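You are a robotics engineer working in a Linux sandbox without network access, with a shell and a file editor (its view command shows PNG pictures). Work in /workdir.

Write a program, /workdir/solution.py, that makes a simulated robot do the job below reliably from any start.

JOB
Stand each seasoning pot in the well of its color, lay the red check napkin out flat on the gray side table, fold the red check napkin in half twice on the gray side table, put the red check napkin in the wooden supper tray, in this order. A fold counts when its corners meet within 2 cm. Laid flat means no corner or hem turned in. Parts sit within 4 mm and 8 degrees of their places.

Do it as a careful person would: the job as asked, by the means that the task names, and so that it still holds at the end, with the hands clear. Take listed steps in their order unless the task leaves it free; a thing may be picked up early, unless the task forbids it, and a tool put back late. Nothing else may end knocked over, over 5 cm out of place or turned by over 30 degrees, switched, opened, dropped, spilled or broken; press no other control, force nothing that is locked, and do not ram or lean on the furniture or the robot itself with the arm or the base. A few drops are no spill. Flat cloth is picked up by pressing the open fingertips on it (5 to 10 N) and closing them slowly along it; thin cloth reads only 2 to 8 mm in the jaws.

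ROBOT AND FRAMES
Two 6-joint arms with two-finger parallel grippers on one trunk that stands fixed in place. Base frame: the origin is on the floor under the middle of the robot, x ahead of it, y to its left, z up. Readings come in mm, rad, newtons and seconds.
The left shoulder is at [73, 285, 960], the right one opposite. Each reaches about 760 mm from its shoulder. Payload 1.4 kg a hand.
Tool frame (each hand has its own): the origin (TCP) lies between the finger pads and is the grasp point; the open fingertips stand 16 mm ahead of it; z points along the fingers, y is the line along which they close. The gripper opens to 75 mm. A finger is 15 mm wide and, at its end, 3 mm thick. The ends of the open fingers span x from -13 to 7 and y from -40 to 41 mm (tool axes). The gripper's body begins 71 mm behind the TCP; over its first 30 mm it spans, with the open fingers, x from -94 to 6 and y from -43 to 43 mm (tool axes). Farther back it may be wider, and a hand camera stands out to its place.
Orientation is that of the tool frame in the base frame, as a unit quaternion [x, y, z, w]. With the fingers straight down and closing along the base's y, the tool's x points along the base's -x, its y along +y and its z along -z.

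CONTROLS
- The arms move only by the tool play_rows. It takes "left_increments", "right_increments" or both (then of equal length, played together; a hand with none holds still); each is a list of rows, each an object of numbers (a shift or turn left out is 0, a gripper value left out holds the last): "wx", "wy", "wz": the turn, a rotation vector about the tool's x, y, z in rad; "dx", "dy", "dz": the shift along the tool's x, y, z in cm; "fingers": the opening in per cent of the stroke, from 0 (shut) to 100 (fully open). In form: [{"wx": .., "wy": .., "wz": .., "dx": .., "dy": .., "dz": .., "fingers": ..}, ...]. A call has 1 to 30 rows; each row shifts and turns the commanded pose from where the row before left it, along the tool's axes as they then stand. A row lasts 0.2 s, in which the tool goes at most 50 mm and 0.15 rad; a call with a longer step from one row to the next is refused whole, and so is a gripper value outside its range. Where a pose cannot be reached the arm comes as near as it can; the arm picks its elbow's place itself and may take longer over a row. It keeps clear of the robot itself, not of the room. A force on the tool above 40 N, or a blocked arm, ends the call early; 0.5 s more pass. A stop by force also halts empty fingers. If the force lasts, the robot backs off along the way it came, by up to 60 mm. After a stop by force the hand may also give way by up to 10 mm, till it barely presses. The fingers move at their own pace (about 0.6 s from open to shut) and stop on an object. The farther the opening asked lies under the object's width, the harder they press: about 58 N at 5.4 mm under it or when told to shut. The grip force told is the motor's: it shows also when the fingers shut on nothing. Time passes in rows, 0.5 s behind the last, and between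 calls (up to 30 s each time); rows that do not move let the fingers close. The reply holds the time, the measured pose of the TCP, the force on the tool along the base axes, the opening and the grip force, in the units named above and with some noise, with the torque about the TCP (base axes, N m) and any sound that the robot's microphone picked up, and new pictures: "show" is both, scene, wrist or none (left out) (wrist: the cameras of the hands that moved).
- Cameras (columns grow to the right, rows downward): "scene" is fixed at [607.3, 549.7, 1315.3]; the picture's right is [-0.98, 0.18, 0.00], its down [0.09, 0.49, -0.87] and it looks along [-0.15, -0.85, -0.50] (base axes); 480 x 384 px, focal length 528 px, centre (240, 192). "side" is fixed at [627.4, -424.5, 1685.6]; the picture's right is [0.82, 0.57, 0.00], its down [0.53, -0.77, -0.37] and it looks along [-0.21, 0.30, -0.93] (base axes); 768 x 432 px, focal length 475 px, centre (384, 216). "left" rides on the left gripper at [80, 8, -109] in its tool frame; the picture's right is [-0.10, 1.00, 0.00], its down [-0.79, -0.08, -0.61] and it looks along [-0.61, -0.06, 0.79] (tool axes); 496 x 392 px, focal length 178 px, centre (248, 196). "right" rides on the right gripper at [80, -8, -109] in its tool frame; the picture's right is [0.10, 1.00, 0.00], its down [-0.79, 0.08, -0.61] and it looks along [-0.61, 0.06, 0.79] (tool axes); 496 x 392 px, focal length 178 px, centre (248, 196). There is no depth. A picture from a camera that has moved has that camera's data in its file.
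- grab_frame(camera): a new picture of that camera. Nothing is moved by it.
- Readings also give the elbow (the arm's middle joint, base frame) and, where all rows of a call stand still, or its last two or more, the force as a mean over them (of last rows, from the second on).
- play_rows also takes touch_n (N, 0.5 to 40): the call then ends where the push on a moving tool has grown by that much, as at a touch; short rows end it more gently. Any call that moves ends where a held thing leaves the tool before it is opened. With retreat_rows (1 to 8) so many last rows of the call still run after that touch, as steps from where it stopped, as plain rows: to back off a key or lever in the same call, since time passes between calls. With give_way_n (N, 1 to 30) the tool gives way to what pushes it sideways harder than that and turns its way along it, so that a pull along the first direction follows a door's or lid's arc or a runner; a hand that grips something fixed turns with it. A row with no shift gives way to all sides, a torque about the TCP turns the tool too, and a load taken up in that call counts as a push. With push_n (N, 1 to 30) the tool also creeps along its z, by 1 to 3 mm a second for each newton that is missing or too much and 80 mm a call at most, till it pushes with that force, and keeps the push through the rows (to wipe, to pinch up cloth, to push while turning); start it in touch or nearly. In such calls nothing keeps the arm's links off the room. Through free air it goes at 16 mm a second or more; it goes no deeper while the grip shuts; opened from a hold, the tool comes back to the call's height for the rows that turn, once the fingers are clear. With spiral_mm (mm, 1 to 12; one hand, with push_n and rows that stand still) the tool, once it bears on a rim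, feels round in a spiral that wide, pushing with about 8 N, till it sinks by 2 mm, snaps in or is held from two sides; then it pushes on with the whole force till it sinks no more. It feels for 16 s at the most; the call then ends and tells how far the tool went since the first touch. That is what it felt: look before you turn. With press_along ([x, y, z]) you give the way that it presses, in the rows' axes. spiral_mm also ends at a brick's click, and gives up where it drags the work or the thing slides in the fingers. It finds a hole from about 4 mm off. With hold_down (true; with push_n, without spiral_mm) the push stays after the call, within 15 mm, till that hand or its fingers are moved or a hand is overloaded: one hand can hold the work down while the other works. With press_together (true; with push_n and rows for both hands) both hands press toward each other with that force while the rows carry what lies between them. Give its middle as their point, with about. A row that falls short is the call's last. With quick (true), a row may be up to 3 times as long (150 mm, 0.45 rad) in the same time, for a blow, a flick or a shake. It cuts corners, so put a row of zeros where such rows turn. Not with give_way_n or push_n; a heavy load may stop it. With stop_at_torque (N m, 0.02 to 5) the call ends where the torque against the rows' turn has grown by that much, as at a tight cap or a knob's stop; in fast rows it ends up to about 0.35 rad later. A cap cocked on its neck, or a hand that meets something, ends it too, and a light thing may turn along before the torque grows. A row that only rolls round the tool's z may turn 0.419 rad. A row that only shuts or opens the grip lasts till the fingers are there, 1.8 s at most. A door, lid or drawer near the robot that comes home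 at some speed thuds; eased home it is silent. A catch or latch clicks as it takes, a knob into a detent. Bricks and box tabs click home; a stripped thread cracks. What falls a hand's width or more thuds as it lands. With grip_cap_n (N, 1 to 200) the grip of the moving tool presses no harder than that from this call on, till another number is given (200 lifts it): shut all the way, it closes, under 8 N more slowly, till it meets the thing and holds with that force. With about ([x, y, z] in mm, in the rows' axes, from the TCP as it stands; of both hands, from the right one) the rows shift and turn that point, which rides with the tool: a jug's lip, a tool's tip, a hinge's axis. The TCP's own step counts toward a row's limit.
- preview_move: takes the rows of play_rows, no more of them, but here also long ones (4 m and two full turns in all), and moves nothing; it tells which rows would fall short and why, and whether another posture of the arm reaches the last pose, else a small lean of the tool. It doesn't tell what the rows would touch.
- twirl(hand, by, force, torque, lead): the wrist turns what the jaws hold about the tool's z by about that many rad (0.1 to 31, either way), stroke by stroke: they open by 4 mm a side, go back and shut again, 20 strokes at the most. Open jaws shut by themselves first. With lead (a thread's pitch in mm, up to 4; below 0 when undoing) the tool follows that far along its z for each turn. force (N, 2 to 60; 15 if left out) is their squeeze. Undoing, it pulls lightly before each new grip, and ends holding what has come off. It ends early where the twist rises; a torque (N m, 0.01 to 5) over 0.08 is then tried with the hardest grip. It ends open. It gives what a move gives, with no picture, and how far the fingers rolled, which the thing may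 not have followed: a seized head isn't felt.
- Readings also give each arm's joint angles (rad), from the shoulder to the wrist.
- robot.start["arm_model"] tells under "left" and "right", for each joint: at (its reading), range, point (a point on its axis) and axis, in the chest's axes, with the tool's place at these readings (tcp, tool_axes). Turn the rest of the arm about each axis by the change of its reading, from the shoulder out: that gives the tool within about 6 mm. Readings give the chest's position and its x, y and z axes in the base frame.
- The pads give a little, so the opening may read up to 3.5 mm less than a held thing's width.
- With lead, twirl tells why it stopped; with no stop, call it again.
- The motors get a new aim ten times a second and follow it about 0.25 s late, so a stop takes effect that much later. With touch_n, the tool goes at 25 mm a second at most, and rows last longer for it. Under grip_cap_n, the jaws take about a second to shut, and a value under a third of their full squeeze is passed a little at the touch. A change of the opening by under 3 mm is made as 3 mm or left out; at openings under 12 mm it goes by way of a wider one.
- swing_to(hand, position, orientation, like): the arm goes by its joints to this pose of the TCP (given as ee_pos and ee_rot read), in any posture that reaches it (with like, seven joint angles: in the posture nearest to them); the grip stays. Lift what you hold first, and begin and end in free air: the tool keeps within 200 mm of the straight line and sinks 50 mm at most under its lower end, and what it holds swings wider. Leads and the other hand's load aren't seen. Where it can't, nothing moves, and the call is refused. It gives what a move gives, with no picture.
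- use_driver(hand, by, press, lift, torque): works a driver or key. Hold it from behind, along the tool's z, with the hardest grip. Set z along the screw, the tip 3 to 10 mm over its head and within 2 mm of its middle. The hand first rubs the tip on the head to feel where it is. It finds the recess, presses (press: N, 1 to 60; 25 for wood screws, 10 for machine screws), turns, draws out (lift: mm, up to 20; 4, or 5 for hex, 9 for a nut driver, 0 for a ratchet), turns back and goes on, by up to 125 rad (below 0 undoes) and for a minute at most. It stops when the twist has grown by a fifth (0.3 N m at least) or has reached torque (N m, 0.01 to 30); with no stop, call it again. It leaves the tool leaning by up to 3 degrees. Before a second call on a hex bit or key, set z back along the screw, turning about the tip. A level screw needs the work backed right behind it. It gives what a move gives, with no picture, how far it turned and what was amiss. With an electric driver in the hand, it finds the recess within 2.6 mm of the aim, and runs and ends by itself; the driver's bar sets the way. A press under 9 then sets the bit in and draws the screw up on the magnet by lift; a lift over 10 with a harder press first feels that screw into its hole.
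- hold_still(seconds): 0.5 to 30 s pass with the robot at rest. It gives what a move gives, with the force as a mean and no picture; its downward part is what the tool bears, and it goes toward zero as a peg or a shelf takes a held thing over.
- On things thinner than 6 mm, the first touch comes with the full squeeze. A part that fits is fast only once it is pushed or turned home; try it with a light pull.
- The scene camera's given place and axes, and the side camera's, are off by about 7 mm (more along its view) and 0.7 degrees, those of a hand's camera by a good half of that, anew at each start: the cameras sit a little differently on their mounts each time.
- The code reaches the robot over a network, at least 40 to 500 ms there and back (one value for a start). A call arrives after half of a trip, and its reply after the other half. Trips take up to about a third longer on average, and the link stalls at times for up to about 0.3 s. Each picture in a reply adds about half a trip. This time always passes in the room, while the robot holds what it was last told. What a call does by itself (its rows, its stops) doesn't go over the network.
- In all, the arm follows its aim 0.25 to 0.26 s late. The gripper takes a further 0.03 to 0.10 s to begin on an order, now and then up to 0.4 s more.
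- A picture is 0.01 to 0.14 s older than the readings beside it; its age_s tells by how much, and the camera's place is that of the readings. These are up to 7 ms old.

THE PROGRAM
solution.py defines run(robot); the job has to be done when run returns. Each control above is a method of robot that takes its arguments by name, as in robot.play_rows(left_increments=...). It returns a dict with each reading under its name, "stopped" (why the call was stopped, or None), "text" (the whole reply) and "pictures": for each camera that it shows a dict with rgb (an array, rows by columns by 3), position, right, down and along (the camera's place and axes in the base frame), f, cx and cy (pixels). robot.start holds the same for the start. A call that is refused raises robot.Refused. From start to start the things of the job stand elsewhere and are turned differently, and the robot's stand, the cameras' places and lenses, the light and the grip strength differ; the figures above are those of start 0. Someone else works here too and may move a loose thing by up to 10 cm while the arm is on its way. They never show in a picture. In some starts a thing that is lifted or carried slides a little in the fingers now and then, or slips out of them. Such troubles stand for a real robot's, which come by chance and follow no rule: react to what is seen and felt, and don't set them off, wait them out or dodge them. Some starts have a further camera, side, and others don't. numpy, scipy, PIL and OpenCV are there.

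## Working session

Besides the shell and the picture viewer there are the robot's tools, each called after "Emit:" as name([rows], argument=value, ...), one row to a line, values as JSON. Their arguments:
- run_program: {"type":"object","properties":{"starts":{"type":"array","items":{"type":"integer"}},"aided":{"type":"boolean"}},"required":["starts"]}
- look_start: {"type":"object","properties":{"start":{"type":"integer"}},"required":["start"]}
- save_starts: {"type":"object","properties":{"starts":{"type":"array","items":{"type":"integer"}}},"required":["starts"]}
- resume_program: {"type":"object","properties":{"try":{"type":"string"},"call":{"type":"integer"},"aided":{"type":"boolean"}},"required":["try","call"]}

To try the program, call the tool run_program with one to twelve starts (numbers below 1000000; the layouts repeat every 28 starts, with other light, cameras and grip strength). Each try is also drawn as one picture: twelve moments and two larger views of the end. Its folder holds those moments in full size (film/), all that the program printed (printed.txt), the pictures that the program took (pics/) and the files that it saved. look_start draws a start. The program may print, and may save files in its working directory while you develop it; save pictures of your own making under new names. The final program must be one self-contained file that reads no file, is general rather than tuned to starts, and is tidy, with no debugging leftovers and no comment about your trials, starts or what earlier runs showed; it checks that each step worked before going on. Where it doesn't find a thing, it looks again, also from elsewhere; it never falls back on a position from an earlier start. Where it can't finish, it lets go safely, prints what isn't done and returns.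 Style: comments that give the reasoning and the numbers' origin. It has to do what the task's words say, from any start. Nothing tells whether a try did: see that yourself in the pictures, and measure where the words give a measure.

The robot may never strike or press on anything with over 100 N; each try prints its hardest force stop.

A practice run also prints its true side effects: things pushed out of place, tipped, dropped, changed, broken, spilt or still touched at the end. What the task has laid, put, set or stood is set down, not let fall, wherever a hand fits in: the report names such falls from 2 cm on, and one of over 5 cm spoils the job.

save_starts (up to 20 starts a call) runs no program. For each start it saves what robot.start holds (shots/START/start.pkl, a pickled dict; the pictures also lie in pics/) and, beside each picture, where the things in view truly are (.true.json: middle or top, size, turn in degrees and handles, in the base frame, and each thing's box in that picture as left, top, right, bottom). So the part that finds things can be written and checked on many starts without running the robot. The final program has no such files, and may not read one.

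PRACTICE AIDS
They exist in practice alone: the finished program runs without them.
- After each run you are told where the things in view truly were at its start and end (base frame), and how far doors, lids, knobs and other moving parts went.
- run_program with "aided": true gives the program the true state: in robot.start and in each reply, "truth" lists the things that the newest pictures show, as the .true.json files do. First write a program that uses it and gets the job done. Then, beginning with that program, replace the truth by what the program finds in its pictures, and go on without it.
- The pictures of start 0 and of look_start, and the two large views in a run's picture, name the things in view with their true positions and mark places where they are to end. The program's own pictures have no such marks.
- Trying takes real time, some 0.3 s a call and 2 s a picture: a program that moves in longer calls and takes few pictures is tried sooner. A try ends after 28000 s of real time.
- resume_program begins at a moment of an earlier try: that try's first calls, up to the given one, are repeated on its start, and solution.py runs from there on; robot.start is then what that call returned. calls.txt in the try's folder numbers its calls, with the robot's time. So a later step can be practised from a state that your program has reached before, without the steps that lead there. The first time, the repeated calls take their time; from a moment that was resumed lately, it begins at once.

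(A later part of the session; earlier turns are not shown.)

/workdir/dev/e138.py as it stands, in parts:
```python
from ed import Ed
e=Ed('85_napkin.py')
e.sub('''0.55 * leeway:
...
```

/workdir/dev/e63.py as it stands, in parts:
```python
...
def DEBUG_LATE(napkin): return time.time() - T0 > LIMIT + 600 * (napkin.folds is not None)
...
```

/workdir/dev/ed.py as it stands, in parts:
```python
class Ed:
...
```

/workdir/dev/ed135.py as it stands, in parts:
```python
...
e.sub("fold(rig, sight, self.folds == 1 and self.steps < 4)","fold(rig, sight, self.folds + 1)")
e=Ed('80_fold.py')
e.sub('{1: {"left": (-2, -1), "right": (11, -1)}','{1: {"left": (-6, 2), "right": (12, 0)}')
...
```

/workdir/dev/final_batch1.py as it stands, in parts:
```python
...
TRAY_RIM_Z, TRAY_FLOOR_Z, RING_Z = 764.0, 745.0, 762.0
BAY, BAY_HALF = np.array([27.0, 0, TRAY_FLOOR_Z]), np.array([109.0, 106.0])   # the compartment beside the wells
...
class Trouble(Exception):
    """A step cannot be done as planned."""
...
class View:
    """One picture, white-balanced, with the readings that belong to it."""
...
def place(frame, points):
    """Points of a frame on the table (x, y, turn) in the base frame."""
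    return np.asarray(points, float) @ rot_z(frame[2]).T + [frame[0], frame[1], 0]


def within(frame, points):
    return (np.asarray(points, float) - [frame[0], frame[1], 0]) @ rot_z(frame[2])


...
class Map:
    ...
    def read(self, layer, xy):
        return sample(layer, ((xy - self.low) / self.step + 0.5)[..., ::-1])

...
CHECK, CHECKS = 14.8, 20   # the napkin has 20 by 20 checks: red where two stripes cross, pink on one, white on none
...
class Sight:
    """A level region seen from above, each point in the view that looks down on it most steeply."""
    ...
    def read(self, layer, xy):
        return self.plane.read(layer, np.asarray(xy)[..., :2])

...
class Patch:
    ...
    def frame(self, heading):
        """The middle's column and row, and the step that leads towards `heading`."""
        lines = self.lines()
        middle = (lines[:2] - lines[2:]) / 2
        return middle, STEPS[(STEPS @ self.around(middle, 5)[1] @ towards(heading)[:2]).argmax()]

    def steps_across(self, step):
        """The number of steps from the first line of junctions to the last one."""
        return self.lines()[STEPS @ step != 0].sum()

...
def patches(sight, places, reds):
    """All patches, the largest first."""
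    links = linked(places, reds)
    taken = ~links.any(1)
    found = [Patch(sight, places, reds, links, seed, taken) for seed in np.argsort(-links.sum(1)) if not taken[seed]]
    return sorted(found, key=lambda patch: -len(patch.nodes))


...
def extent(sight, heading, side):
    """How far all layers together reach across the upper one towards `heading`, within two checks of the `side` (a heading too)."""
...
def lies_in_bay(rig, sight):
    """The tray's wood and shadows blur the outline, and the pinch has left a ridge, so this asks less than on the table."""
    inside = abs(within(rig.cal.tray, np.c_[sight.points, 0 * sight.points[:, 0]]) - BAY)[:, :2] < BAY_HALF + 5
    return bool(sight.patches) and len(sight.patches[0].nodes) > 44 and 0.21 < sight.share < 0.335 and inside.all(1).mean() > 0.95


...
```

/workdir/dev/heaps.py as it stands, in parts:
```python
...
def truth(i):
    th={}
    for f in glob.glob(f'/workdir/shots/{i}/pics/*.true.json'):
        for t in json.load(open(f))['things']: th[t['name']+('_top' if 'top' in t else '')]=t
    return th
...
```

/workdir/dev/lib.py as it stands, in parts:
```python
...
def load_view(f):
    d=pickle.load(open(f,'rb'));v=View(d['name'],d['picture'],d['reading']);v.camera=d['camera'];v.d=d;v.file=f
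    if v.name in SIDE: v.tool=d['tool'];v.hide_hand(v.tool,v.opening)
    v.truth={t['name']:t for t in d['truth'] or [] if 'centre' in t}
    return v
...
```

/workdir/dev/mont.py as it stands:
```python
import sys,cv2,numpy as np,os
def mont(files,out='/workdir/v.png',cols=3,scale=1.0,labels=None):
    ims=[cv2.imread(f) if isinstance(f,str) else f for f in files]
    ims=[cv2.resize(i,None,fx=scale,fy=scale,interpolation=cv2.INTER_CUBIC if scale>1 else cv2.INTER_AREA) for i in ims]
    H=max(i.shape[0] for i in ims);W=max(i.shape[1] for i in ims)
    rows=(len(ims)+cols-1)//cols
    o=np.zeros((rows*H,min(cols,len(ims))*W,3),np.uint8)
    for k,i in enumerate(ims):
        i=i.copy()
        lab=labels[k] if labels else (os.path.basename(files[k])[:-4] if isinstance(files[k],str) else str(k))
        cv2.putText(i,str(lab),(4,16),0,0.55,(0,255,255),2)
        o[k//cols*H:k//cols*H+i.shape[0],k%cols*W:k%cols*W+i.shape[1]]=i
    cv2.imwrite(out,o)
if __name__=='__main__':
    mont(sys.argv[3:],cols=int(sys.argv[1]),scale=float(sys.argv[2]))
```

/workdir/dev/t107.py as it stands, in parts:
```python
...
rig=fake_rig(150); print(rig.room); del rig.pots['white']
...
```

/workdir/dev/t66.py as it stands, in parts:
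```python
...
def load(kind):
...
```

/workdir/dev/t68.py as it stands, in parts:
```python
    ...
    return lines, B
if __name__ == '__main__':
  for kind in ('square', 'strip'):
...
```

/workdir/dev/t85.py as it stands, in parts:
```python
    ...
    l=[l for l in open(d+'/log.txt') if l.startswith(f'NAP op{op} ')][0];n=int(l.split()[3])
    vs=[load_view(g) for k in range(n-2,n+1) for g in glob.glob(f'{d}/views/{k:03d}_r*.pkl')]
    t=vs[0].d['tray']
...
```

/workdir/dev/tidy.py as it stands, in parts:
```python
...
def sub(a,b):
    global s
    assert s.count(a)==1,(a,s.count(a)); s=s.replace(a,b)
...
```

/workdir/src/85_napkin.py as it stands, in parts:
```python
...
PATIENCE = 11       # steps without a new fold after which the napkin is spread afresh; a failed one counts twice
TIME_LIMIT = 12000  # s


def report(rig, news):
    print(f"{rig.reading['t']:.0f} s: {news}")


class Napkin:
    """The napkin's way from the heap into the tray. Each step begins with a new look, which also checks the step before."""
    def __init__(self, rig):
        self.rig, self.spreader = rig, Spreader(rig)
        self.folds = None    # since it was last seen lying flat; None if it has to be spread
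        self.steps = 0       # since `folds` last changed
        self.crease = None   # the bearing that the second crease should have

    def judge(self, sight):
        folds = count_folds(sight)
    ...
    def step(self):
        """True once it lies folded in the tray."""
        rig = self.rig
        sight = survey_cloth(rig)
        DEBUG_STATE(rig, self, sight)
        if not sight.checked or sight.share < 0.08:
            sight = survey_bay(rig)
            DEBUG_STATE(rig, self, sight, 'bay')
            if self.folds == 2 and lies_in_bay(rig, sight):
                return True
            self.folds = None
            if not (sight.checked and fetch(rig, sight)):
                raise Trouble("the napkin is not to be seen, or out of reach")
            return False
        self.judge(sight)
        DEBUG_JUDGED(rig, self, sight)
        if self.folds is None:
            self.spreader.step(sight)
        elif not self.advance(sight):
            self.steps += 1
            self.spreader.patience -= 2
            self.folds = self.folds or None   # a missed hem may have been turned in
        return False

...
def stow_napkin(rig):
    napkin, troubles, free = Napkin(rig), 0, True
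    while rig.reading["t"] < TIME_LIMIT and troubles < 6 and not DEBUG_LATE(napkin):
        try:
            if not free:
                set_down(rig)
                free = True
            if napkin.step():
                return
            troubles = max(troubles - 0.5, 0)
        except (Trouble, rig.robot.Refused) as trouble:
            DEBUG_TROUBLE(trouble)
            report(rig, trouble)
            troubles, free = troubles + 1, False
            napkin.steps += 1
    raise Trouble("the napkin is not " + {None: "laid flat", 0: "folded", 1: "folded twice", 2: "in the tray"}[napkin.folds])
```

View /workdir/dev/m137.png

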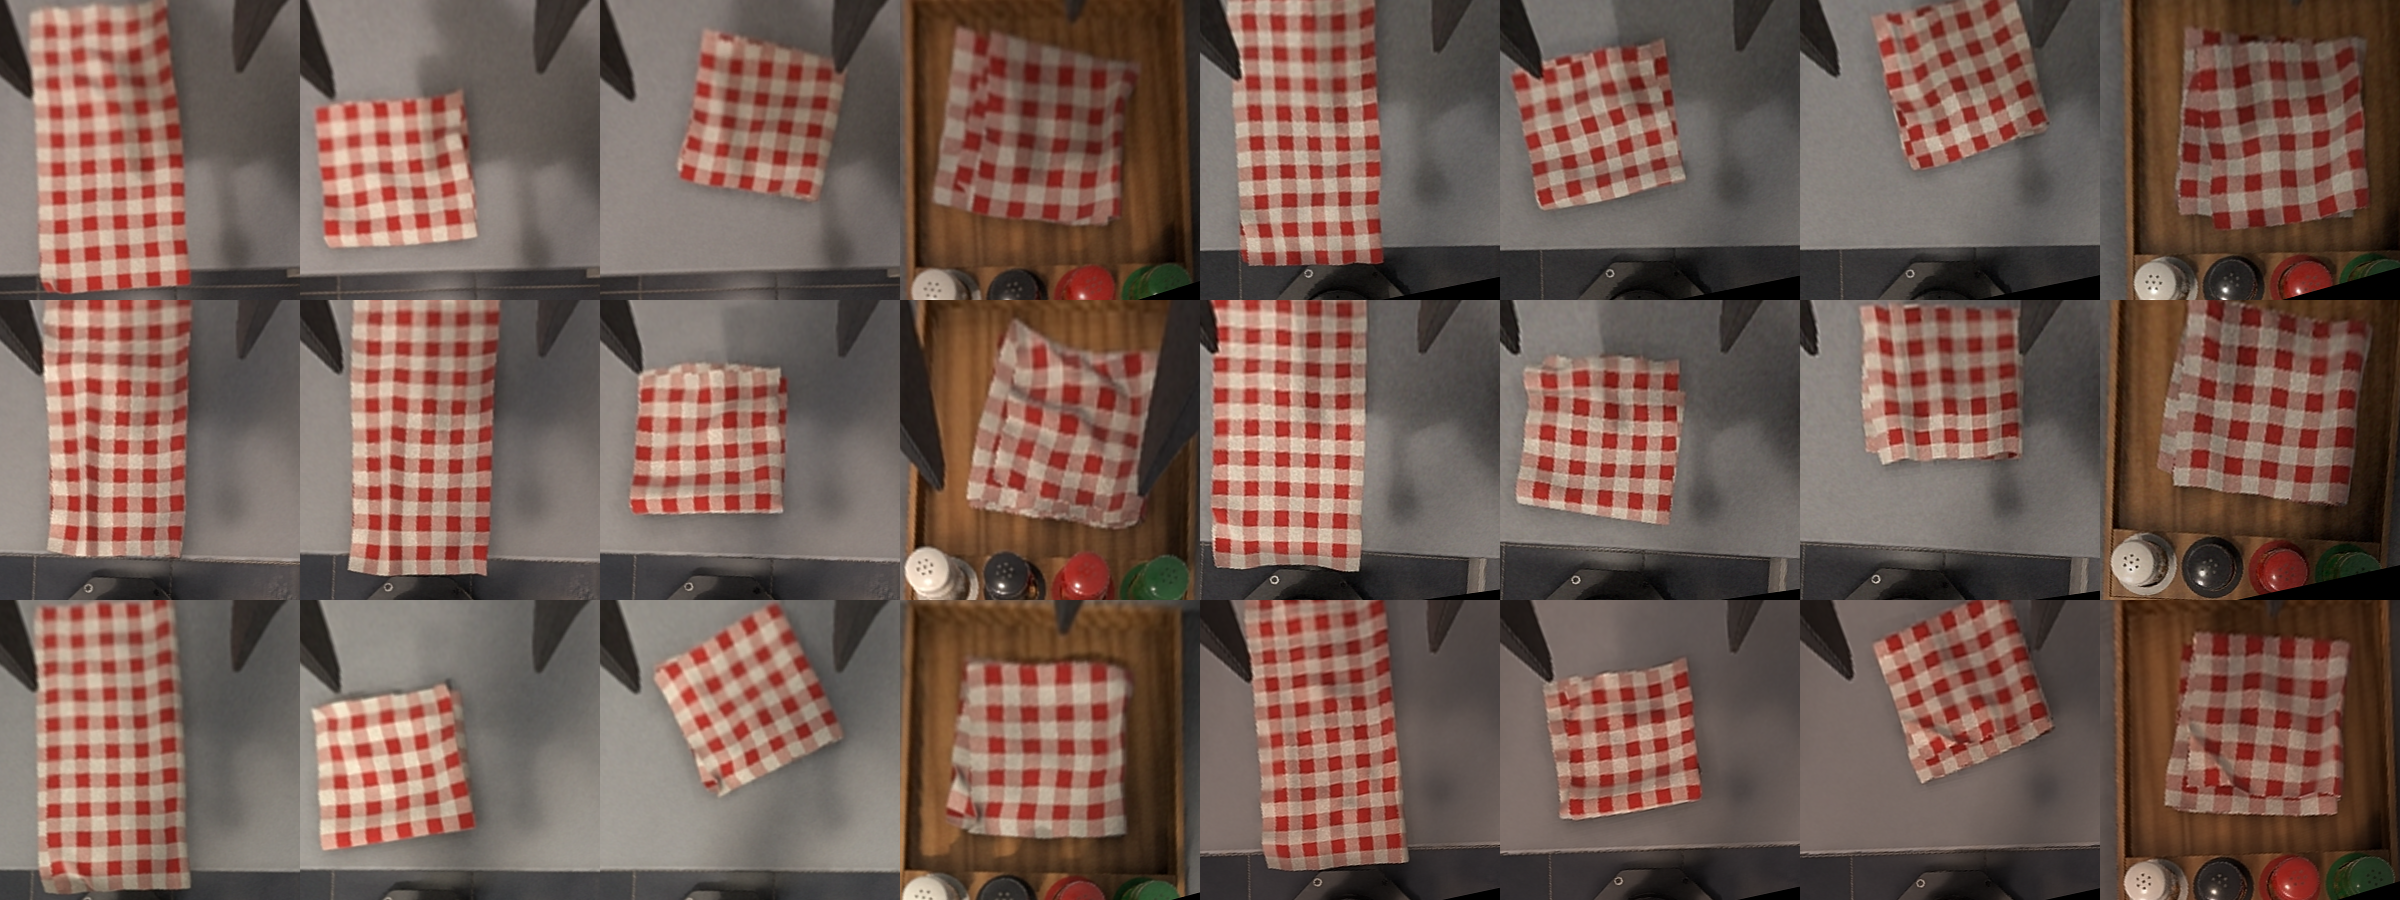

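```bash
cd /workdir/dev; cat sights.py | head -50; sed -n '/^def extent/,/^def overhang/p' ../solution.py; sed -n '/^class Sight/,/def read/p' ../solution.py; sed -n '/^class View/,/def project/p' ../solution.py; grep -n "def DEBUG_STATE" -A16 e63.py; find ../runs -name '*bay*' | sed 's/.*runs.//' | tr '\n' ' ' | cut -c1-3000
```

```text
# sights(runs, pattern): yields (tag, Sight, truth, tray) of logged surveys
from lib import *
import os
def surveys(runs, pat='.', cond=lambda n: True):
    for d in sum([sorted(glob.glob(f'/workdir/runs/{r}*')) for r in runs], []):
        if not os.path.exists(d + '/log.txt'): continue
        for l in open(d + '/log.txt'):
            m = re.match(r'NAP (\S+) view (\d+)', l)
            if not m or not re.search(pat, m.group(1)): continue
            n = int(m.group(2)); fs = [g for k in range(n - 3, n + 1) for g in glob.glob(f'{d}/views/{k:03d}_[rl]*.pkl')]
            if len(fs) < 4 or 'left' not in fs[0] or any('left' in f for f in fs[1:]): continue
            last = load_view(fs[-1]); nn = last.truth.get('red check napkin')
            if not nn or not cond(nn): continue
            vs = [load_view(f) for f in fs[:-1]] + [last]; t = last.d['tray']
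            S = Sight(vs, place(t, [-310, 100, 0]), place(t, [WALLS[0], 520, 0]), CLOTH_Z - 1); S.tray = t; S.views = vs
            yield os.path.basename(d).replace('_start', '_') + ' ' + m.group(1), S, nn
def extent(sight, heading, side):
    """How far all layers together reach across the upper one towards `heading`, within two checks of the `side` (a heading too)."""
    patch = sight.patches[0]
    (middle, step), aside = patch.frame(heading), patch.frame(side)[1]
    steps, last = patch.steps_across(step), patch.steps_across(aside) / 2
    reaches = [[sight.reach(point, sign * step @ axes) for point, axes in
                (patch.around(middle + (last - s) * aside + sign * (steps / 2 - 1) * step) for s in np.linspace(0, 2, 5))]
               for sign in (-1, 1)]
    return (steps - 2) * CHECK + np.max(reaches, 1).sum()


def overhang(sight, folds):
class Sight:
    """A level region seen from above, each point in the view that looks down on it most steeply."""

    def __init__(self, views, low, high, z):
        # The two hands' views disagree by some mm, so only those of the last hand are joined.
        planes = [Map(view, low, high, z, 1.5) for view in views if view.name == views[-1].name]
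        self.plane, self.xy = planes[0], planes[0].xy
        merit = np.array([cv2.erode(plane.seen, disc(5)) / (1 + (plane.lean(self.xy) ** 2).sum(2)) for plane in planes])
        best = merit.argmax(0)[None, ..., None]
        self.rgb = np.take_along_axis(np.array([plane.rgb for plane in planes]), best, 0)[0]
        self.seen = (merit.max(0) > 0).astype(np.float32)
        u, v = chroma(cv2.GaussianBlur(self.rgb, (0, 0), 0.7))
        # Red has u near 1.3, and pink a third of that; both less in a glaring light. Wood is yellower.
        tinted = (u > 0.22) & (v < 0.28) & (self.seen > 0)
        red = np.percentile(u[tinted], 80) if tinted.any() else 1.3
        tinted = (u > np.clip(0.19 * red, 0.13, 0.22)) & (v < 0.28) & (self.seen > 0)
        closed = cv2.morphologyEx(np.pad(tinted, 20).astype(np.uint8), cv2.MORPH_CLOSE, disc(19))[20:-20, 20:-20]
        self.reddish = cv2.morphologyEx(closed, cv2.MORPH_OPEN, disc(5))
        count, labels, stats, _ = cv2.connectedComponentsWithStats(self.reddish)
        self.cloth = (labels == 1 + stats[1:, 4].argmax() if count > 1 else labels > 0).astype(np.float32)
        self.points = self.xy[self.cloth > 0]
        self.share = len(self.points) * (1.5 / CHECK / CHECKS) ** 2   # of the open napkin's area
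        # The number of stripes at each point.
        red = np.percentile(u[self.cloth > 0], 88) if self.share else 1.3
        self.stripes = (np.interp(u / red, [0.06, 0.33, 0.9], [0, 1, 2]) * tinted.any() * (v < 0.35) * self.seen).astype(np.float32)
        places, reds = junctions(self)
        self.patches, self.checked = patches(self, places, reds), len(places) > 20   # a heap has 50 junctions; reddish wood has up to 5
        # Raised cloth is displaced differently in each view, which breaks the checks where two of them meet.
        self.parts = [Sight([view], low, high, z) for view in views if len(views) > 1]

    def read(self, layer, xy):
class View:
    """One picture, white-balanced, with the readings that belong to it."""

    def __init__(self, name, picture, reading):
        self.name = name
        image = picture["rgb"].astype(np.float32) + 4
        u, v = chroma(image)
        # The table and the walls are gray and fill most of every picture.
        gray = (abs(u) < 0.25) & (abs(v) < 0.25) & (image[..., 1] > 55)
        if gray.sum() > 500:
            image *= np.exp([-np.median(u[gray]), 0, np.median(v[gray])]).astype(np.float32)
        self.image = image
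        u, v = chroma(cv2.GaussianBlur(image, (0, 0), 0.7))
        # The tray's wood has u about 0.4 and v about 0.6; red things have v near 0.
        self.wood = (ramp(v, 0.22, 0.36) * ramp(u, 0.08, 0.2) * ramp(u - v, 0.3, 0.12)).astype(np.float32)
        axes = np.array([picture["right"], picture["down"], picture["along"]], float).T
        self.told = (np.array(picture["position"], float), Rotation.from_matrix(axes).as_matrix(),
                     picture["f"], np.array([picture["cx"], picture["cy"]]))
        self.camera = self.told
        self.free = np.ones(image.shape[:2], np.float32)
        if name in SIDE:
            self.joints = np.delete(reading[name + "_joint angles"], 2)
            self.read = read_pose(reading, name)
            self.tool = self.read
            self.opening = reading[name + "_gripper_width"]

    def project(self, points):
10:def DEBUG_STATE(rig, napkin, sight, tag=None):
11-    rig.corners = None; d = CORN(rig, tag or 'op%d' % len(HIST))
12-    if tag: HIST.append(f'BAY{d} {count_folds(sight)} {lies_in_bay(rig, sight) if sight.share else None}')
13-def DEBUG_JUDGED(rig, napkin, sight):
14-    c = rig.corners; f = napkin.folds
15-    if c is None: HIST.append('?'); return
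16-    d = np.sort(np.linalg.norm(c[:, None] - c[None], axis=2)[np.triu_indices(4, 1)])
17-    kind, value = {None: ('open', rig.open), 0: ('flat', d[0]), 1: ('strip', d[1]), 2: ('square', d[5])}[f]
18-    HIST.append(f'{kind[:2]}{value:.0f}' if f is not None else str(value)); LOG('STATE', kind, value, [len(p.nodes) for p in sight.patches][:3], 'folds', count_folds(sight), 'area', round(sight.share, 2), 'steps', napkin.steps, napkin.crease and round(napkin.crease))
19-def DEBUG_GAP(rig, folds, over):
20-    c = rig.corners; d = np.sort(np.linalg.norm(c[:, None] - c[None], axis=2)[np.triu_indices(4, 1)])
21-    gap = d[1] if folds == 1 else d[5]
22-    LOG('GAP', folds, round(gap), round(over))
23-    HIST.append(f'G{folds}:{gap:.0f}/{over:.0f}')
24-    return over - 8 * (folds == 2)
25-def DEBUG_LATE(napkin): return time.time() - T0 > LIMIT + 600 * (napkin.folds is not None)
26-def DEBUG_TROUBLE(e): LOG('TROUBLE', e); HIST.append('(' + str(e)[:30] + ')')
```

```bash
cd /workdir/dev; cat > t91.py <<'EOF'
from lib import *
import os,pickle,time
from multiprocessing import Pool
jobs=[]
for d in sorted(glob.glob('/workdir/runs/1[0-3]*')):
    if not os.path.exists(d+'/log.txt'): continue
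    for l in open(d+'/log.txt'):
        m=re.match(r'NAP bay view (\d+)',l)
        if m: jobs.append((d,int(m.group(1))))
def one(j):
    d,n=j
    try:
        fs=[g for k in (n-1,n) for g in glob.glob(f'{d}/views/{k:03d}_r*.pkl')]
        vs=[load_view(f) for f in fs]; nn=vs[-1].truth.get('red check napkin'); t=vs[-1].d['tray']
        key=[k for k in nn if 'corner' in k][0]; c=np.array(nn[key],float)
        S=Sight(vs,*(place(t,BAY+k) for k in ([-112,-125,0],[125,190,0])),TRAY_FLOOR_Z+5)
        gap=np.linalg.norm(c[:,None]-c[None],axis=2).max()
        return os.path.basename(d),n,gap,S,t,c
    except Exception as e: return os.path.basename(d),n,repr(e)
if __name__=='__main__':
    print(len(jobs))
    with Pool(2) as p: R=p.map(one,jobs[-45:])
    for r in R:
        if len(r)==3: print(r)
    R=[r for r in R if len(r)>3]
    pickle.dump(R,open('bay.pkl','wb'))
    for name,n,gap,S,t,c in R:
        if not S.patches: print(name,n,round(gap),'no patch',round(S.share,2)); continue
        try: e=[round(extent(S,*a)-CHECK*CHECKS/2) for a in ((90,180),(180,90),(90,0),(0,-90))]
        except Exception as x: e=repr(x)
        print(name,n,'gap',round(gap),'share',round(S.share,3),'nodes',len(S.patches[0].nodes),e,within(t,c).round()[:,:2].tolist())
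EOF
timeout 80 python3 t91.py
```

```text
51
123_start142 103 284 no patch 0.0
123_start142 109 284 no patch 0.01
123_start142 115 284 no patch 0.01
123_start142 133 284 no patch 0.0
123_start142 139 284 no patch 0.0
123_start142 145 284 no patch 0.0
123_start142 151 284 no patch 0.0
123_start142 157 284 no patch 0.0
123_start142 163 284 no patch 0.0
123_start142 169 284 no patch 0.0
123_start142 175 284 no patch 0.0
123_start142 181 284 no patch 0.0
123_start142 187 284 no patch 0.0
123_start144 81 301 no patch 0.0
123_start144 87 301 no patch 0.0
123_start144 205 276 no patch 0.0
123_start144 211 276 no patch 0.0
123_start144 217 276 no patch 0.0
123_start144 223 276 no patch 0.0
123_start144 229 276 no patch 0.0
123_start144 235 276 no patch 0.0
124_start153 161 gap 213 share 0.279 nodes 64 [6, 24, 32, 19] [[-54.0, 65.0], [-54.0, -63.0], [85.0, -97.0], [108.0, 50.0]]
124_start154 125 gap 208 share 0.266 nodes 77 [10, 14, 9, 8] [[-36.0, 81.0], [-57.0, -65.0], [89.0, -84.0], [105.0, 65.0]]
124_start156 107 gap 205 share 0.26 nodes 72 [8, 14, 8, 8] [[-38.0, 80.0], [-51.0, -64.0], [88.0, -82.0], [110.0, 61.0]]
124_start158 175 gap 202 share 0.264 nodes 56 [4, 28, 20, 9] [[-16.0, 68.0], [-45.0, -48.0], [88.0, -90.0], [130.0, 52.0]]
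124_start159 167 gap 206 share 0.283 nodes 92 [15, 21, 8, 15] [[-42.0, 80.0], [-50.0, -67.0], [84.0, -83.0], [101.0, 61.0]]
124_start160 43 296 no patch 0.01
124_start160 49 296 no patch 0.01
124_start160 55 296 no patch 0.01
124_start160 61 296 no patch 0.01
124_start160 67 296 no patch 0.01
124_start161 123 gap 253 share 0.391 nodes 70 [81, 58, 56, -4] [[-36.0, 151.0], [-82.0, 65.0], [87.0, -69.0], [94.0, 89.0]]
125_start166 136 gap 220 share 0.303 nodes 38 [38, 12, 38, 10] [[-7.0, 139.0], [-40.0, -26.0], [103.0, -32.0], [135.0, 106.0]]
125_start170 146 gap 206 share 0.295 nodes 72 [26, 12, 30, 6] [[-53.0, 103.0], [-51.0, -44.0], [86.0, -50.0], [96.0, 93.0]]
125_start172 169 gap 206 share 0.29 nodes 46 [19, 11, 23, 9] [[-52.0, 103.0], [-50.0, -33.0], [82.0, -53.0], [96.0, 93.0]]
125_start173 128 gap 206 share 0.325 nodes 63 [24, 31, 34, 15] [[-38.0, 104.0], [-53.0, -35.0], [86.0, -52.0], [108.0, 93.0]]
128_start179 110 gap 207 share 0.259 nodes 77 [9, 14, 11, 8] [[91.0, 82.0], [-57.0, 88.0], [-60.0, -58.0], [83.0, -62.0]]
128_start180 140 gap 205 share 0.275 nodes 57 [8, 16, 10, 12] [[-28.0, 80.0], [-52.0, -61.0], [85.0, -87.0], [116.0, 57.0]]
128_start185 126 gap 204 share 0.26 nodes 73 [9, 7, 6, 5] [[-52.0, 84.0], [-55.0, -62.0], [84.0, -66.0], [94.0, 78.0]]
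134_start189 150 gap 204 share 0.275 nodes 71 [16, 20, 11, 18] [[-44.0, 71.0], [-48.0, -72.0], [90.0, -76.0], [103.0, 65.0]]
134_start190 155 gap 206 share 0.259 nodes 81 [4, 9, 32, 6] [[-26.0, 74.0], [-50.0, -73.0], [86.0, -93.0], [117.0, 48.0]]
134_start196 144 gap 203 share 0.26 nodes 65 [6, 20, 25, 8] [[-34.0, 70.0], [-45.0, -75.0], [88.0, -89.0], [114.0, 51.0]]
134_start197 112 gap 206 share 0.26 nodes 77 [4, 7, 9, 8] [[-42.0, 76.0], [-55.0, -69.0], [84.0, -82.0], [104.0, 61.0]]
134_start198 285 gap 206 share 0.279 nodes 86 [7, 12, 8, 48] [[-42.0, 79.0], [-57.0, -65.0], [89.0, -69.0], [104.0, 63.0]]
134_start199 108 gap 204 share 0.254 nodes 84 [6, 9, -1, 11] [[-48.0, 75.0], [-54.0, -60.0], [89.0, -76.0], [99.0, 61.0]]
```

```bash
cd /workdir/dev; grep -n "rig.corners *=" devtools.py cloth3.py | cut -c1-200; cat > t92.py <<'EOF'
from lib import *
import os,pickle,json
from PIL import Image
R=[]
for name,n,gap,S,t,c in pickle.load(open('bay.pkl','rb')):
    if not S.patches: continue
    nn=load_view(glob.glob(f'/workdir/runs/{name}/views/{n:03d}_r*.pkl')[0]).truth['red check napkin']
    key=[k for k in nn if 'own' in k][0]; c=np.array(nn[key],float)
    R.append((name,np.linalg.norm(c[:,None]-c[None],axis=2).max(),S))
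for s,ns,ty,tx,gap in ((200,(717,719),-388,580,36),(206,(1091,1093),-434,530,30),(207,(1373,1375),-380,530,41),(208,(1201,1203),-380,530,29),(209,(973,975),-380,530,26)):
    vs=[]
    for n in ns:
        f=f'/workdir/runs/137_start{s}/pics/{n:03d}_right.png'; j=json.load(open(f[:-4]+'.json')); j['rgb']=np.array(Image.open(f).convert('RGB'))
        vs.append(View('x',j,{}))
    t=np.array([tx,ty,0.])
    R.append((str(s),gap,Sight(vs[:1],*(place(t,BAY+k) for k in ([-112,-135,0],[135,190,0])),TRAY_FLOOR_Z+5)))
pickle.dump(R,open('bay2.pkl','wb'))
tiles=[]
for name,gap,S in sorted(R,key=lambda r:r[1]):
    def ms(S):
        if not S.patches: return None
        p=S.patches[0]
        try: return [round(extent(S,*a)-CHECK*CHECKS/2) for a in ((90,180),(180,90))],[p.steps_across(p.frame(h)[1]) for h in (90,180)],len(p.nodes),round(S.share,3)
        except Exception as x: return repr(x)
    print(name,round(gap),ms(S),[ms(q) for q in S.parts])
    im=np.clip(S.rgb*(190/np.percentile(S.rgb[S.cloth>0],95)),0,255).astype('u1')[::-1,::-1,::-1].copy()
    m=cv2.morphologyEx(S.cloth,cv2.MORPH_GRADIENT,np.ones((2,2),'u1'))[::-1,::-1]>0; im[m]=(0,255,0)
    im=cv2.resize(im[:,-160:],(320,320)); cv2.putText(im,f'{name[-3:]} {gap:.0f}',(3,16),0,0.6,(255,255,255),2); tiles.append(im)
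while len(tiles)%6: tiles.append(tiles[0]*0)
cv2.imwrite('m138.png',np.vstack([np.hstack(tiles[i:i+6]) for i in range(0,len(tiles),6)]))
EOF
timeout 60 python3 t92.py
```

```text
cloth3.py:7:    c = np.array(t['own_corners'], float); rig.corners = c; rig.open = t.get('lies_open') or 0
134_start190 12 ([4, 9], [np.int64(8), np.int64(8)], 81, 0.259) [([5, 9], [np.int64(8), np.int64(8)], 81, 0.258), ([4, 9], [np.int64(8), np.int64(8)], 79, 0.258)]
134_start198 16 ([7, 12], [np.int64(8), np.int64(9)], 86, 0.279) [([7, 12], [np.int64(8), np.int64(9)], 86, 0.282), ([7, 10], [np.int64(8), np.int64(9)], 87, 0.282)]
134_start196 17 ([6, 20], [np.int64(7), np.int64(8)], 65, 0.26) [([6, 21], [np.int64(7), np.int64(8)], 69, 0.26), ([6, 20], [np.int64(7), np.int64(8)], 66, 0.26)]
124_start158 18 ([4, 28], [np.int64(8), np.int64(7)], 56, 0.264) [([8, 28], [np.int64(8), np.int64(7)], 56, 0.264), ([10, 27], [np.int64(8), np.int64(6)], 52, 0.271)]
128_start180 18 ([8, 16], [np.int64(7), np.int64(7)], 57, 0.275) [([8, 16], [np.int64(7), np.int64(8)], 67, 0.276), ([5, 14], [np.int64(7), np.int64(8)], 63, 0.261)]
134_start189 20 ([16, 20], [np.int64(8), np.int64(9)], 71, 0.275) [([12, 10], [np.int64(8), np.int64(8)], 72, 0.255), ([13, 12], [np.int64(8), np.int64(9)], 73, 0.269)]
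124_start154 20 ([10, 14], [np.int64(8), np.int64(8)], 77, 0.266) [([11, 13], [np.int64(8), np.int64(8)], 75, 0.266), ([11, 11], [np.int64(8), np.int64(8)], 77, 0.266)]
125_start170 21 ([26, 12], [np.int64(7), np.int64(8)], 72, 0.295) [([25, 12], [np.int64(7), np.int64(8)], 72, 0.295), ([28, 11], [np.int64(7), np.int64(8)], 72, 0.305)]
128_start179 21 ([9, 14], [np.int64(8), np.int64(8)], 77, 0.259) [([9, 14], [np.int64(8), np.int64(8)], 77, 0.259), ([8, 14], [np.int64(8), np.int64(8)], 77, 0.258)]
134_start197 21 ([4, 7], [np.int64(7), np.int64(8)], 77, 0.26) [([5, 6], [np.int64(8), np.int64(8)], 80, 0.258), ([4, 7], [np.int64(7), np.int64(8)], 77, 0.258)]
124_start156 23 ([8, 14], [np.int64(7), np.int64(8)], 72, 0.26) [([8, 14], [np.int64(7), np.int64(8)], 72, 0.26), ([8, 17], [np.int64(7), np.int64(8)], 69, 0.263)]
125_start173 26 ([24, 31], [np.int64(7), np.int64(9)], 63, 0.325) [([24, 31], [np.int64(7), np.int64(9)], 63, 0.324), ([24, 14], [np.int64(7), np.int64(8)], 61, 0.29)]
209 26 ([6, 10], [np.int64(7), np.int64(7)], 66, 0.243) []
208 29 ([18, 11], [np.int64(8), np.int64(8)], 83, 0.305) []
125_start172 29 ([19, 11], [np.int64(5), np.int64(7)], 46, 0.29) [([19, 11], [np.int64(5), np.int64(7)], 46, 0.29), ([20, 16], [np.int64(5), np.int64(7)], 45, 0.31)]
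206 30 ([8, 11], [np.int64(7), np.int64(8)], 72, 0.244) []
124_start159 31 ([15, 21], [np.int64(9), np.int64(9)], 92, 0.283) [([17, 21], [np.int64(9), np.int64(9)], 93, 0.284), ([18, 24], [np.int64(9), np.int64(9)], 83, 0.288)]
200 36 ([41, 10], [np.int64(7), np.int64(8)], 66, 0.275) []
128_start185 37 ([9, 7], [np.int64(7), np.int64(8)], 73, 0.26) [([10, 7], [np.int64(7), np.int64(8)], 71, 0.26), ([8, 7], [np.int64(7), np.int64(8)], 73, 0.258)]
124_start153 40 ([6, 24], [np.int64(7), np.int64(8)], 64, 0.279) [([8, 24], [np.int64(7), np.int64(8)], 64, 0.283), ([6, 23], [np.int64(7), np.int64(7)], 60, 0.28)]
207 41 ([20, 50], [np.int64(9), np.int64(8)], 84, 0.281) []
125_start166 56 ([38, 12], [np.int64(6), np.int64(6)], 38, 0.303) [([38, 12], [np.int64(6), np.int64(6)], 38, 0.303), ([41, 11], [np.int64(6), np.int64(6)], 38, 0.302)]
134_start199 156 ([6, 9], [np.int64(8), np.int64(9)], 84, 0.254) [([6, 8], [np.int64(8), np.int64(9)], 81, 0.252), ([7, 9], [np.int64(8), np.int64(9)], 84, 0.253)]
124_start161 165 ([81, 58], [np.int64(8), np.int64(7)], 70, 0.391) [([60, 41], [np.int64(8), np.int64(9)], 73, 0.365), ([89, 58], [np.int64(8), np.int64(7)], 73, 0.403)]
```

View /workdir/dev/m138.png

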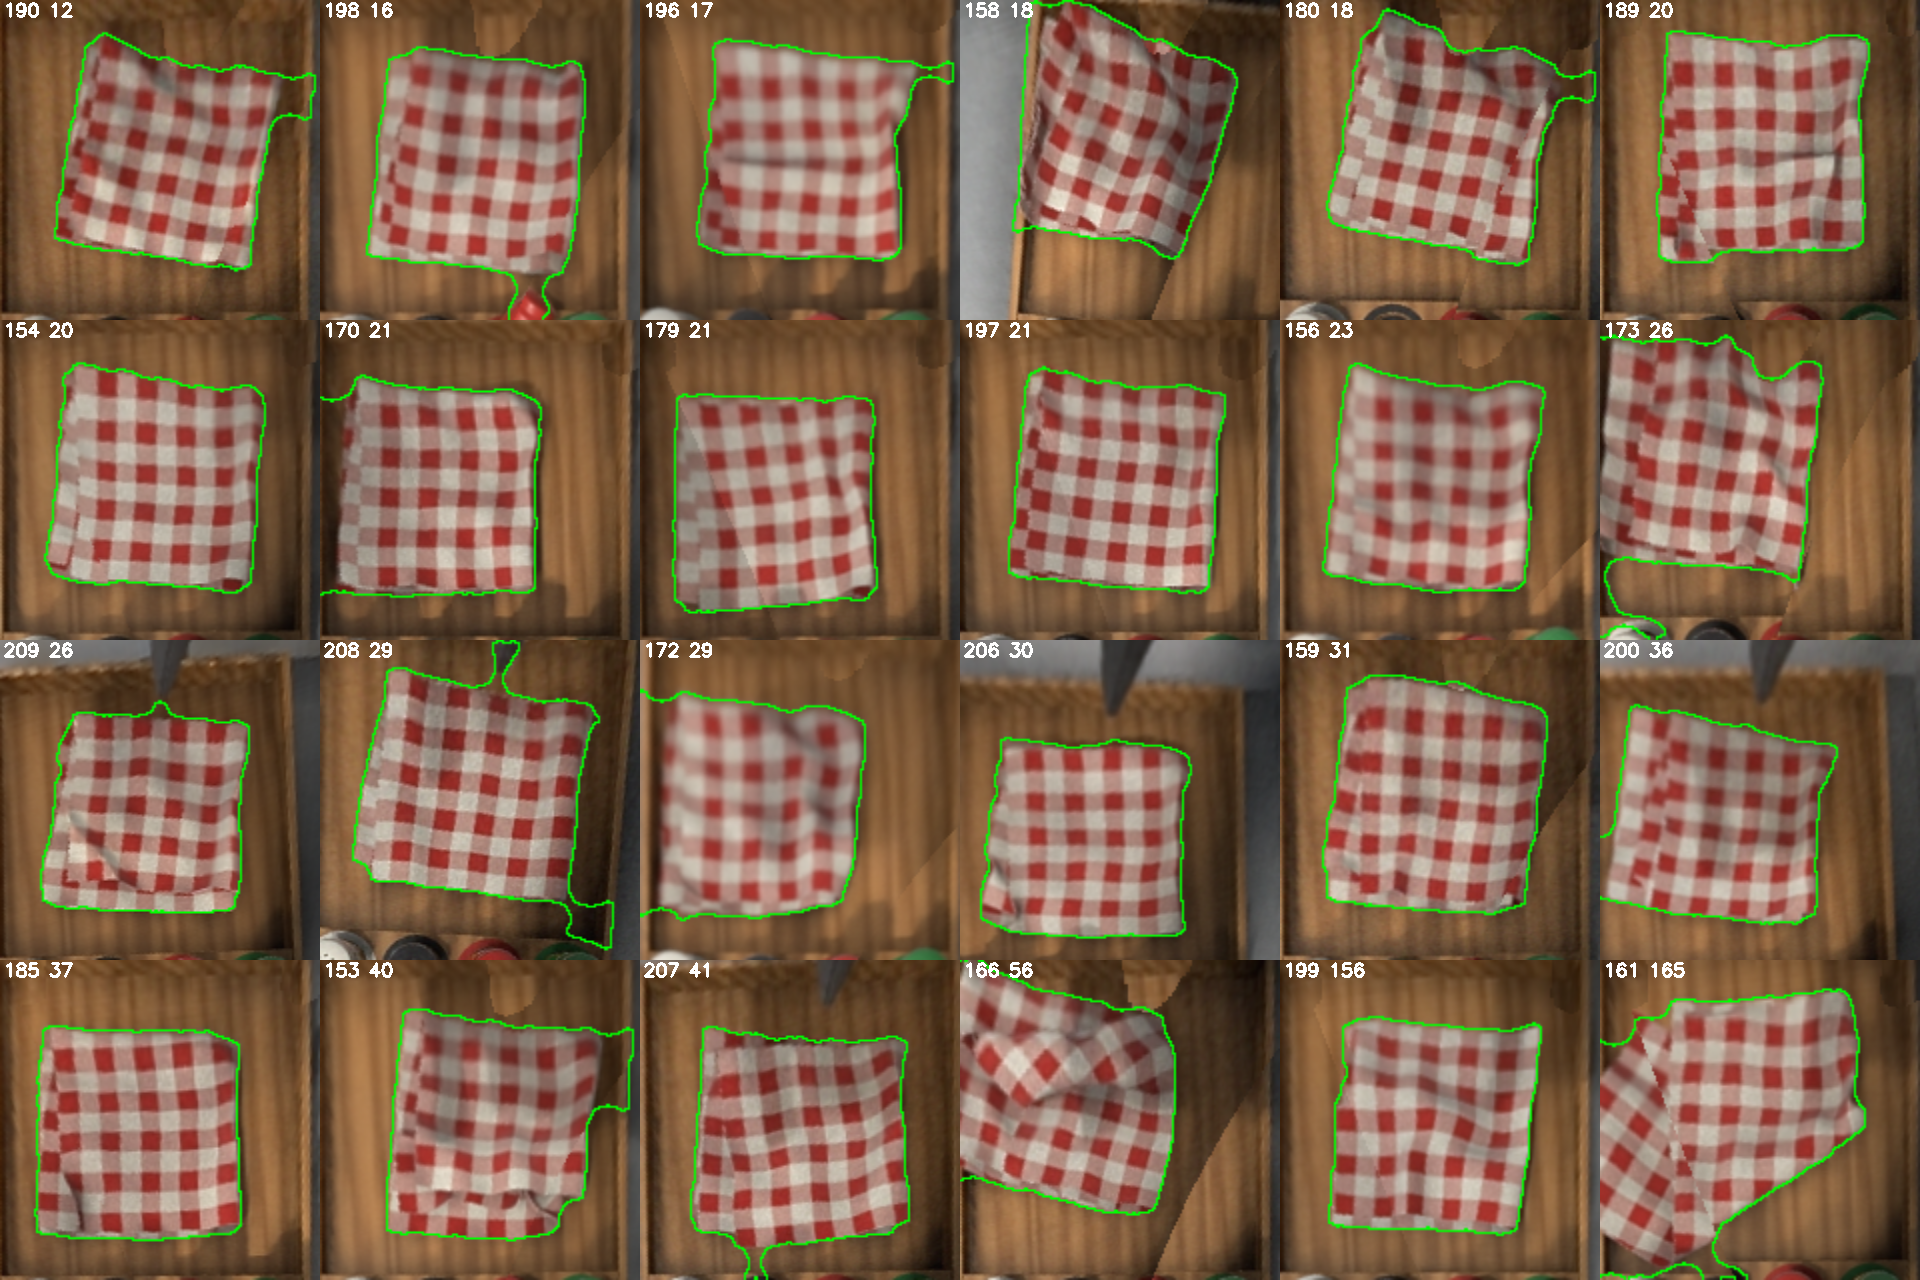

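```bash
cd /workdir/dev; cp ../solution.py final_safe.py; cat > e139.py <<'EOF'
from ed import Ed
e=Ed('80_fold.py')
s=open('../src/80_fold.py').read()
open('../src/80_fold.py','w').write(s+'''

def layers_shifted(sight):
    """Whether the pull into the tray has drawn the upper layers off the lower ones. With corners that meet, the
    napkin reads up to 12 mm longer than its half. Shadows only add to that, so the view that reads least counts."""
    clear = [part for part in [sight] + sight.parts if part.patches and len(part.patches[0].nodes) > 44]
    return min(extent(part, 90, 180) for part in clear) > CHECK * CHECKS / 2 + 13
''')
e=Ed('85_napkin.py')
e.sub('''TIME_LIMIT = 12000  # s
''','''TIME_LIMIT = 12000  # s; enough to begin afresh several times
ROUND_TIME = 1200   # s, about what it takes from the heap into the tray
''')
e.sub('''        self.crease = None   # the bearing that the second crease should have
''','''        self.crease = None   # the bearing that the second crease should have
        self.askew = False   # whether its layers lay shifted when it was last seen in the tray
''')
e.sub('''            if self.folds == 2 and lies_in_bay(rig, sight):
                return True
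''','''            if self.folds == 2 and lies_in_bay(rig, sight):
                self.askew = layers_shifted(sight)
                if not self.askew or rig.reading["t"] > TIME_LIMIT - ROUND_TIME:
                    return True
                report(rig, "the layers have shifted on the way into the tray")
''')
e.sub('''    napkin, troubles, free = Napkin(rig), 0, True
    while rig.reading["t"] < TIME_LIMIT and troubles < 6 and not DEBUG_LATE(napkin):
''','''    napkin, troubles, free, stowed = Napkin(rig), 0, True, False
    while not stowed and (rig.reading["t"] < TIME_LIMIT or napkin.folds == 2) and troubles < 6 and not DEBUG_LATE(napkin):
''')
e.sub('''            if napkin.step():
                return
''','''            stowed = napkin.step()
''')
e.sub('''    raise Trouble("the napkin is not " + {None: "laid flat", 0: "folded", 1: "folded twice", 2: "in the tray"}[napkin.folds])
''','''    if not stowed:
        raise Trouble("the napkin is not " + {None: "laid flat", 0: "folded", 1: "folded twice", 2: "in the tray"}[napkin.folds])
    if napkin.askew:
        raise Trouble("the corners of the napkin in the tray do not meet")
''')
EOF
python3 e139.py; python3 tidy.py; diff final_batch1.py ../solution.py
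for r in 124_start161 125_start166 125_start172 125_start173; do echo == $r; grep -A12 "NAP bay" ../runs/$r/log.txt | cut -c1-150 | grep -v "align\|PREVIEW" | head -9; done
cat > t93.py <<'EOF'
from lib import *
import lib,pickle
lib.DEBUG_STATE=lib.DEBUG_JUDGED=lib.DEBUG_TROUBLE=lambda *a:0; lib.DEBUG_LATE=lambda *a:False; lib.LOG=lambda *a:0
print([(n[-3:],round(g),bool(layers_shifted(S))) for n,g,S in sorted(pickle.load(open('bay2.pkl','rb')),key=lambda r:r[1]) if len(S.patches[0].nodes)>44])
EOF
timeout 30 python3 t93.py; grep -n "def kin_rig" -A32 lib.py sights.py | cut -c1-200; sed -n '/^def footprint/,/^def /p;/^def take(/,/^def /p;/^def on_table/,/^def /p' ../solution.py
```

```text
unused globals ['run']
unused in residual 452 {'play'}
attrs never read set() methods never used set()
2732 lines
2596a2597,2603
> def layers_shifted(sight):
>     """Whether the pull into the tray has drawn the upper layers off the lower ones. With corners that meet, the
>     napkin reads up to 12 mm longer than its half. Shadows only add to that, so the view that reads least counts."""
>     clear = [part for part in [sight] + sight.parts if part.patches and len(part.patches[0].nodes) > 44]
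>     return min(extent(part, 90, 180) for part in clear) > CHECK * CHECKS / 2 + 13
> 
> 
2599c2606,2607
< TIME_LIMIT = 3000   # s
---
> TIME_LIMIT = 12000  # s; enough to begin afresh several times
> ROUND_TIME = 1200   # s, about what it takes from the heap into the tray
2613a2622
>         self.askew = False   # whether its layers lay shifted when it was last seen in the tray
2642c2651,2654
<                 return True
---
>                 self.askew = layers_shifted(sight)
>                 if not self.askew or rig.reading["t"] > TIME_LIMIT - ROUND_TIME:
>                     return True
>                 report(rig, "the layers have shifted on the way into the tray")
2671,2672c2683,2684
<     napkin, troubles, free = Napkin(rig), 0, True
<     while rig.reading["t"] < TIME_LIMIT and troubles < 6:
---
>     napkin, troubles, free, stowed = Napkin(rig), 0, True, False
>     while not stowed and (rig.reading["t"] < TIME_LIMIT or napkin.folds == 2) and troubles < 6:
2677,2678c2689
<             if napkin.step():
<                 return
---
>             stowed = napkin.step()
2684c2695,2698
<     raise Trouble("the napkin is not " + {None: "laid flat", 0: "folded", 1: "folded twice", 2: "in the tray"}[napkin.folds])
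---
>     if not stowed:
>         raise Trouble("the napkin is not " + {None: "laid flat", 0: "folded", 1: "folded twice", 2: "in the tray"}[napkin.folds])
>     if napkin.askew:
>         raise Trouble("the corners of the napkin in the tray do not meet")
== 124_start161
NAP bay view 123 [[100, 61, 747], [-33, 149, 766], [-37, 152, 753], [90, 49, 751]] 0.33 770.0 sides [16, 161, 14, 164] t 1167.3 real 1737 call 0
   plans [3]
   pressed right [-4.1 86.9] (-90, 12) [-0.8  1.7 -4.2] tilts [ 0.3 -0.1] [0.05, -0.08, -0.01]
   pinched [-0.9  0.9 -0.5] w 2.2 t 1183.7
NAP op17 view 127 [[-62, 374, 741], [-188, 382, 789], [-230, 384, 741], [-68, 361, 745]] 0.28 789.0 sides [15, 135, 64, 164] t 1212.7 real 1825 call 0
STATE open 0.28 [64, 15] folds 2 area 0.26 steps 4 -42
   options [(600, 'Pe', -2), (234, 'Sp', 3), (234, 'Sp', 2), (234, 'Sp', 2), (234, 'Sp', 3), (158, 'Sp', 5), (157, 'Sp', 5)] best 535 whim 0
OP peel
   pressed left [-69.8 348.4] (-92, 28) [-1.9 -1.1 -2.3] tilts [0.2] [0.02, 0.13, 0.02]
== 125_start166
NAP bay view 136 [[-3, 135, 773], [-8, 138, 768], [-13, 83, 757], [1, 127, 772]] 0.28 782.0 sides [9, 8, 56, 49] t 1581.9 real 2513 call 0
   plans [5]
   pressed right [39.9 82.8] (-75, 20) [-0.8 -0.  -1.8] tilts [0.1] [0.12, -0.2, 0.03]
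   pinched [ 0.4  0.2 -0.4] w 1.7 t 1596.4
== 125_start172
NAP bay view 169 [[-50, 99, 752], [-43, 80, 761], [-53, 104, 748], [-50, 101, 752]] 0.25 769.0 sides [2, 22, 29, 6] t 1657.5 real 2609 call 0
   plans [2]
   pressed right [24.5 41.1] (-45, 28) [ 1.7 -0.7 -0. ] tilts [ 0.4  0.4 -0.1] [0.15, -0.12, 0.02]
   pinched [ 1.5 -0.7  0.9] w 1.8 t 1679.2
== 125_start173
NAP bay view 128 [[-39, 103, 763], [-29, 105, 765], [-35, 84, 751], [-29, 86, 754]] 0.26 767.0 sides [22, 10, 26, 7] t 1360.6 real 2238 call 0
   plans [3]
   pressed right [35.4 80.2] (-90, 12) [ 0.   0.7 -1.5] tilts [-0.2] [0.06, 0.16, 0.01]
   pinched [-0.3  1.3  1.1] w 3.0 t 1372.5
[('190', 12, False), ('198', 16, False), ('196', 17, False), ('158', 18, False), ('180', 18, False), ('189', 20, False), ('154', 20, False), ('170', 21, True), ('179', 21, False), ('197', 21, False), ('156', 23, False), ('173', 26, True), ('209', 26, False), ('208', 29, True), ('172', 29, True), ('206', 30, False), ('159', 31, True), ('200', 36, True), ('185', 37, False), ('153', 40, False), ('207', 41, True), ('199', 156, False), ('161', 165, True)]
lib.py:74:def kin_rig(start,S=None):
lib.py-75-    rig=fake_rig(start,None if S is None else S.tray);rig.robot=KinRobot(rig.fixed,S);rig.robot.rig=rig;return rig
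lib.py-76-def ANGLES(R):
lib.py-77-    d = R @ [0, 1, 0]; return int(round(np.degrees(np.arctan2(-d[0], d[1])))), int(round(np.degrees(np.arccos(-R[2, 2])))), int(round(np.degrees(np.arcsin(R[2,1]))))
lib.py-78-def DEBUG_LOOK(*a): pass
lib.py-79-def DEBUG_HOVER(*a): pass
lib.py-80-def DEBUG_SYM(*a): pass
lib.py-81-def hangs_even(rig): return True
lib.py-82-def DEBUG_PICK(rig, l): return l[0]
lib.py-83-def DEBUG_CORNER(*a): pass
def take(rig, way, sight=None, inward=np.zeros(3)):
    """Pinch the cloth as planned by `taking`. With the `sight` that the plan rests on, each hand first looks
    from close by where its point really is. Returns the points taken; if one hand fails, both
    let go, and it returns None."""
    hands = list(way[-1])
    turns = {hand: poses[hand][1] for hand, poses in zip(hands, way)}
    points = {hand: poses[hand][0] + poses[hand][1] @ TIP for hand, poses in zip(hands, way)}
    for hand in hands[::-1] if sight else ():
        rig.travel(hand, tip_pose(points[hand] + HOVER * UP, turns[hand]), opening=PINCH_OPENING)
        shift, misfit = sight.shift_in(rig.look(hand), points[hand])
        if misfit < 0.2:   # flat cloth matches to 0.05; what stands up does not match at all
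            points[hand] = points[hand] + shift
        if hand != hands[0]:
            rig.park(hand)
    for i, hand in enumerate(hands):
        if i:
            follow(rig, [{hands[0]: tip_pose(points[hands[0]] + 10 * UP, way[1][hands[0]][1])}])
        rig.travel(hand, tip_pose(points[hand] + HOVER * UP, turns[hand]), opening=PINCH_OPENING)
        if not (rig.allows({hand: [tip_pose(points[hand], turns[hand])]}) and pinch(rig, hand, points[hand], turns[hand], inward)):
            let_go(rig, hands[i::-1])
            return None
    return points


def let_go(rig, hands, opening=36):
def footprint(rig, sight):
    """Points of the table that have cloth on them. What stands up also hides the table behind it,
    but another piece of table in each view."""
    solid = np.all([(part.reddish > 0) | (part.seen < 1) for part in [sight] + sight.parts], 0)
    return on_table(rig, sight.xy[solid & (sight.cloth > 0)])


def ahead(rig):
def on_table(rig, points):
    return points[within(rig.room, np.c_[points, 0 * points[:, 0]])[:, 0] > TABLE_FRONT + 22]


def slide_way(rig, pins, centre, turn, goal):
```

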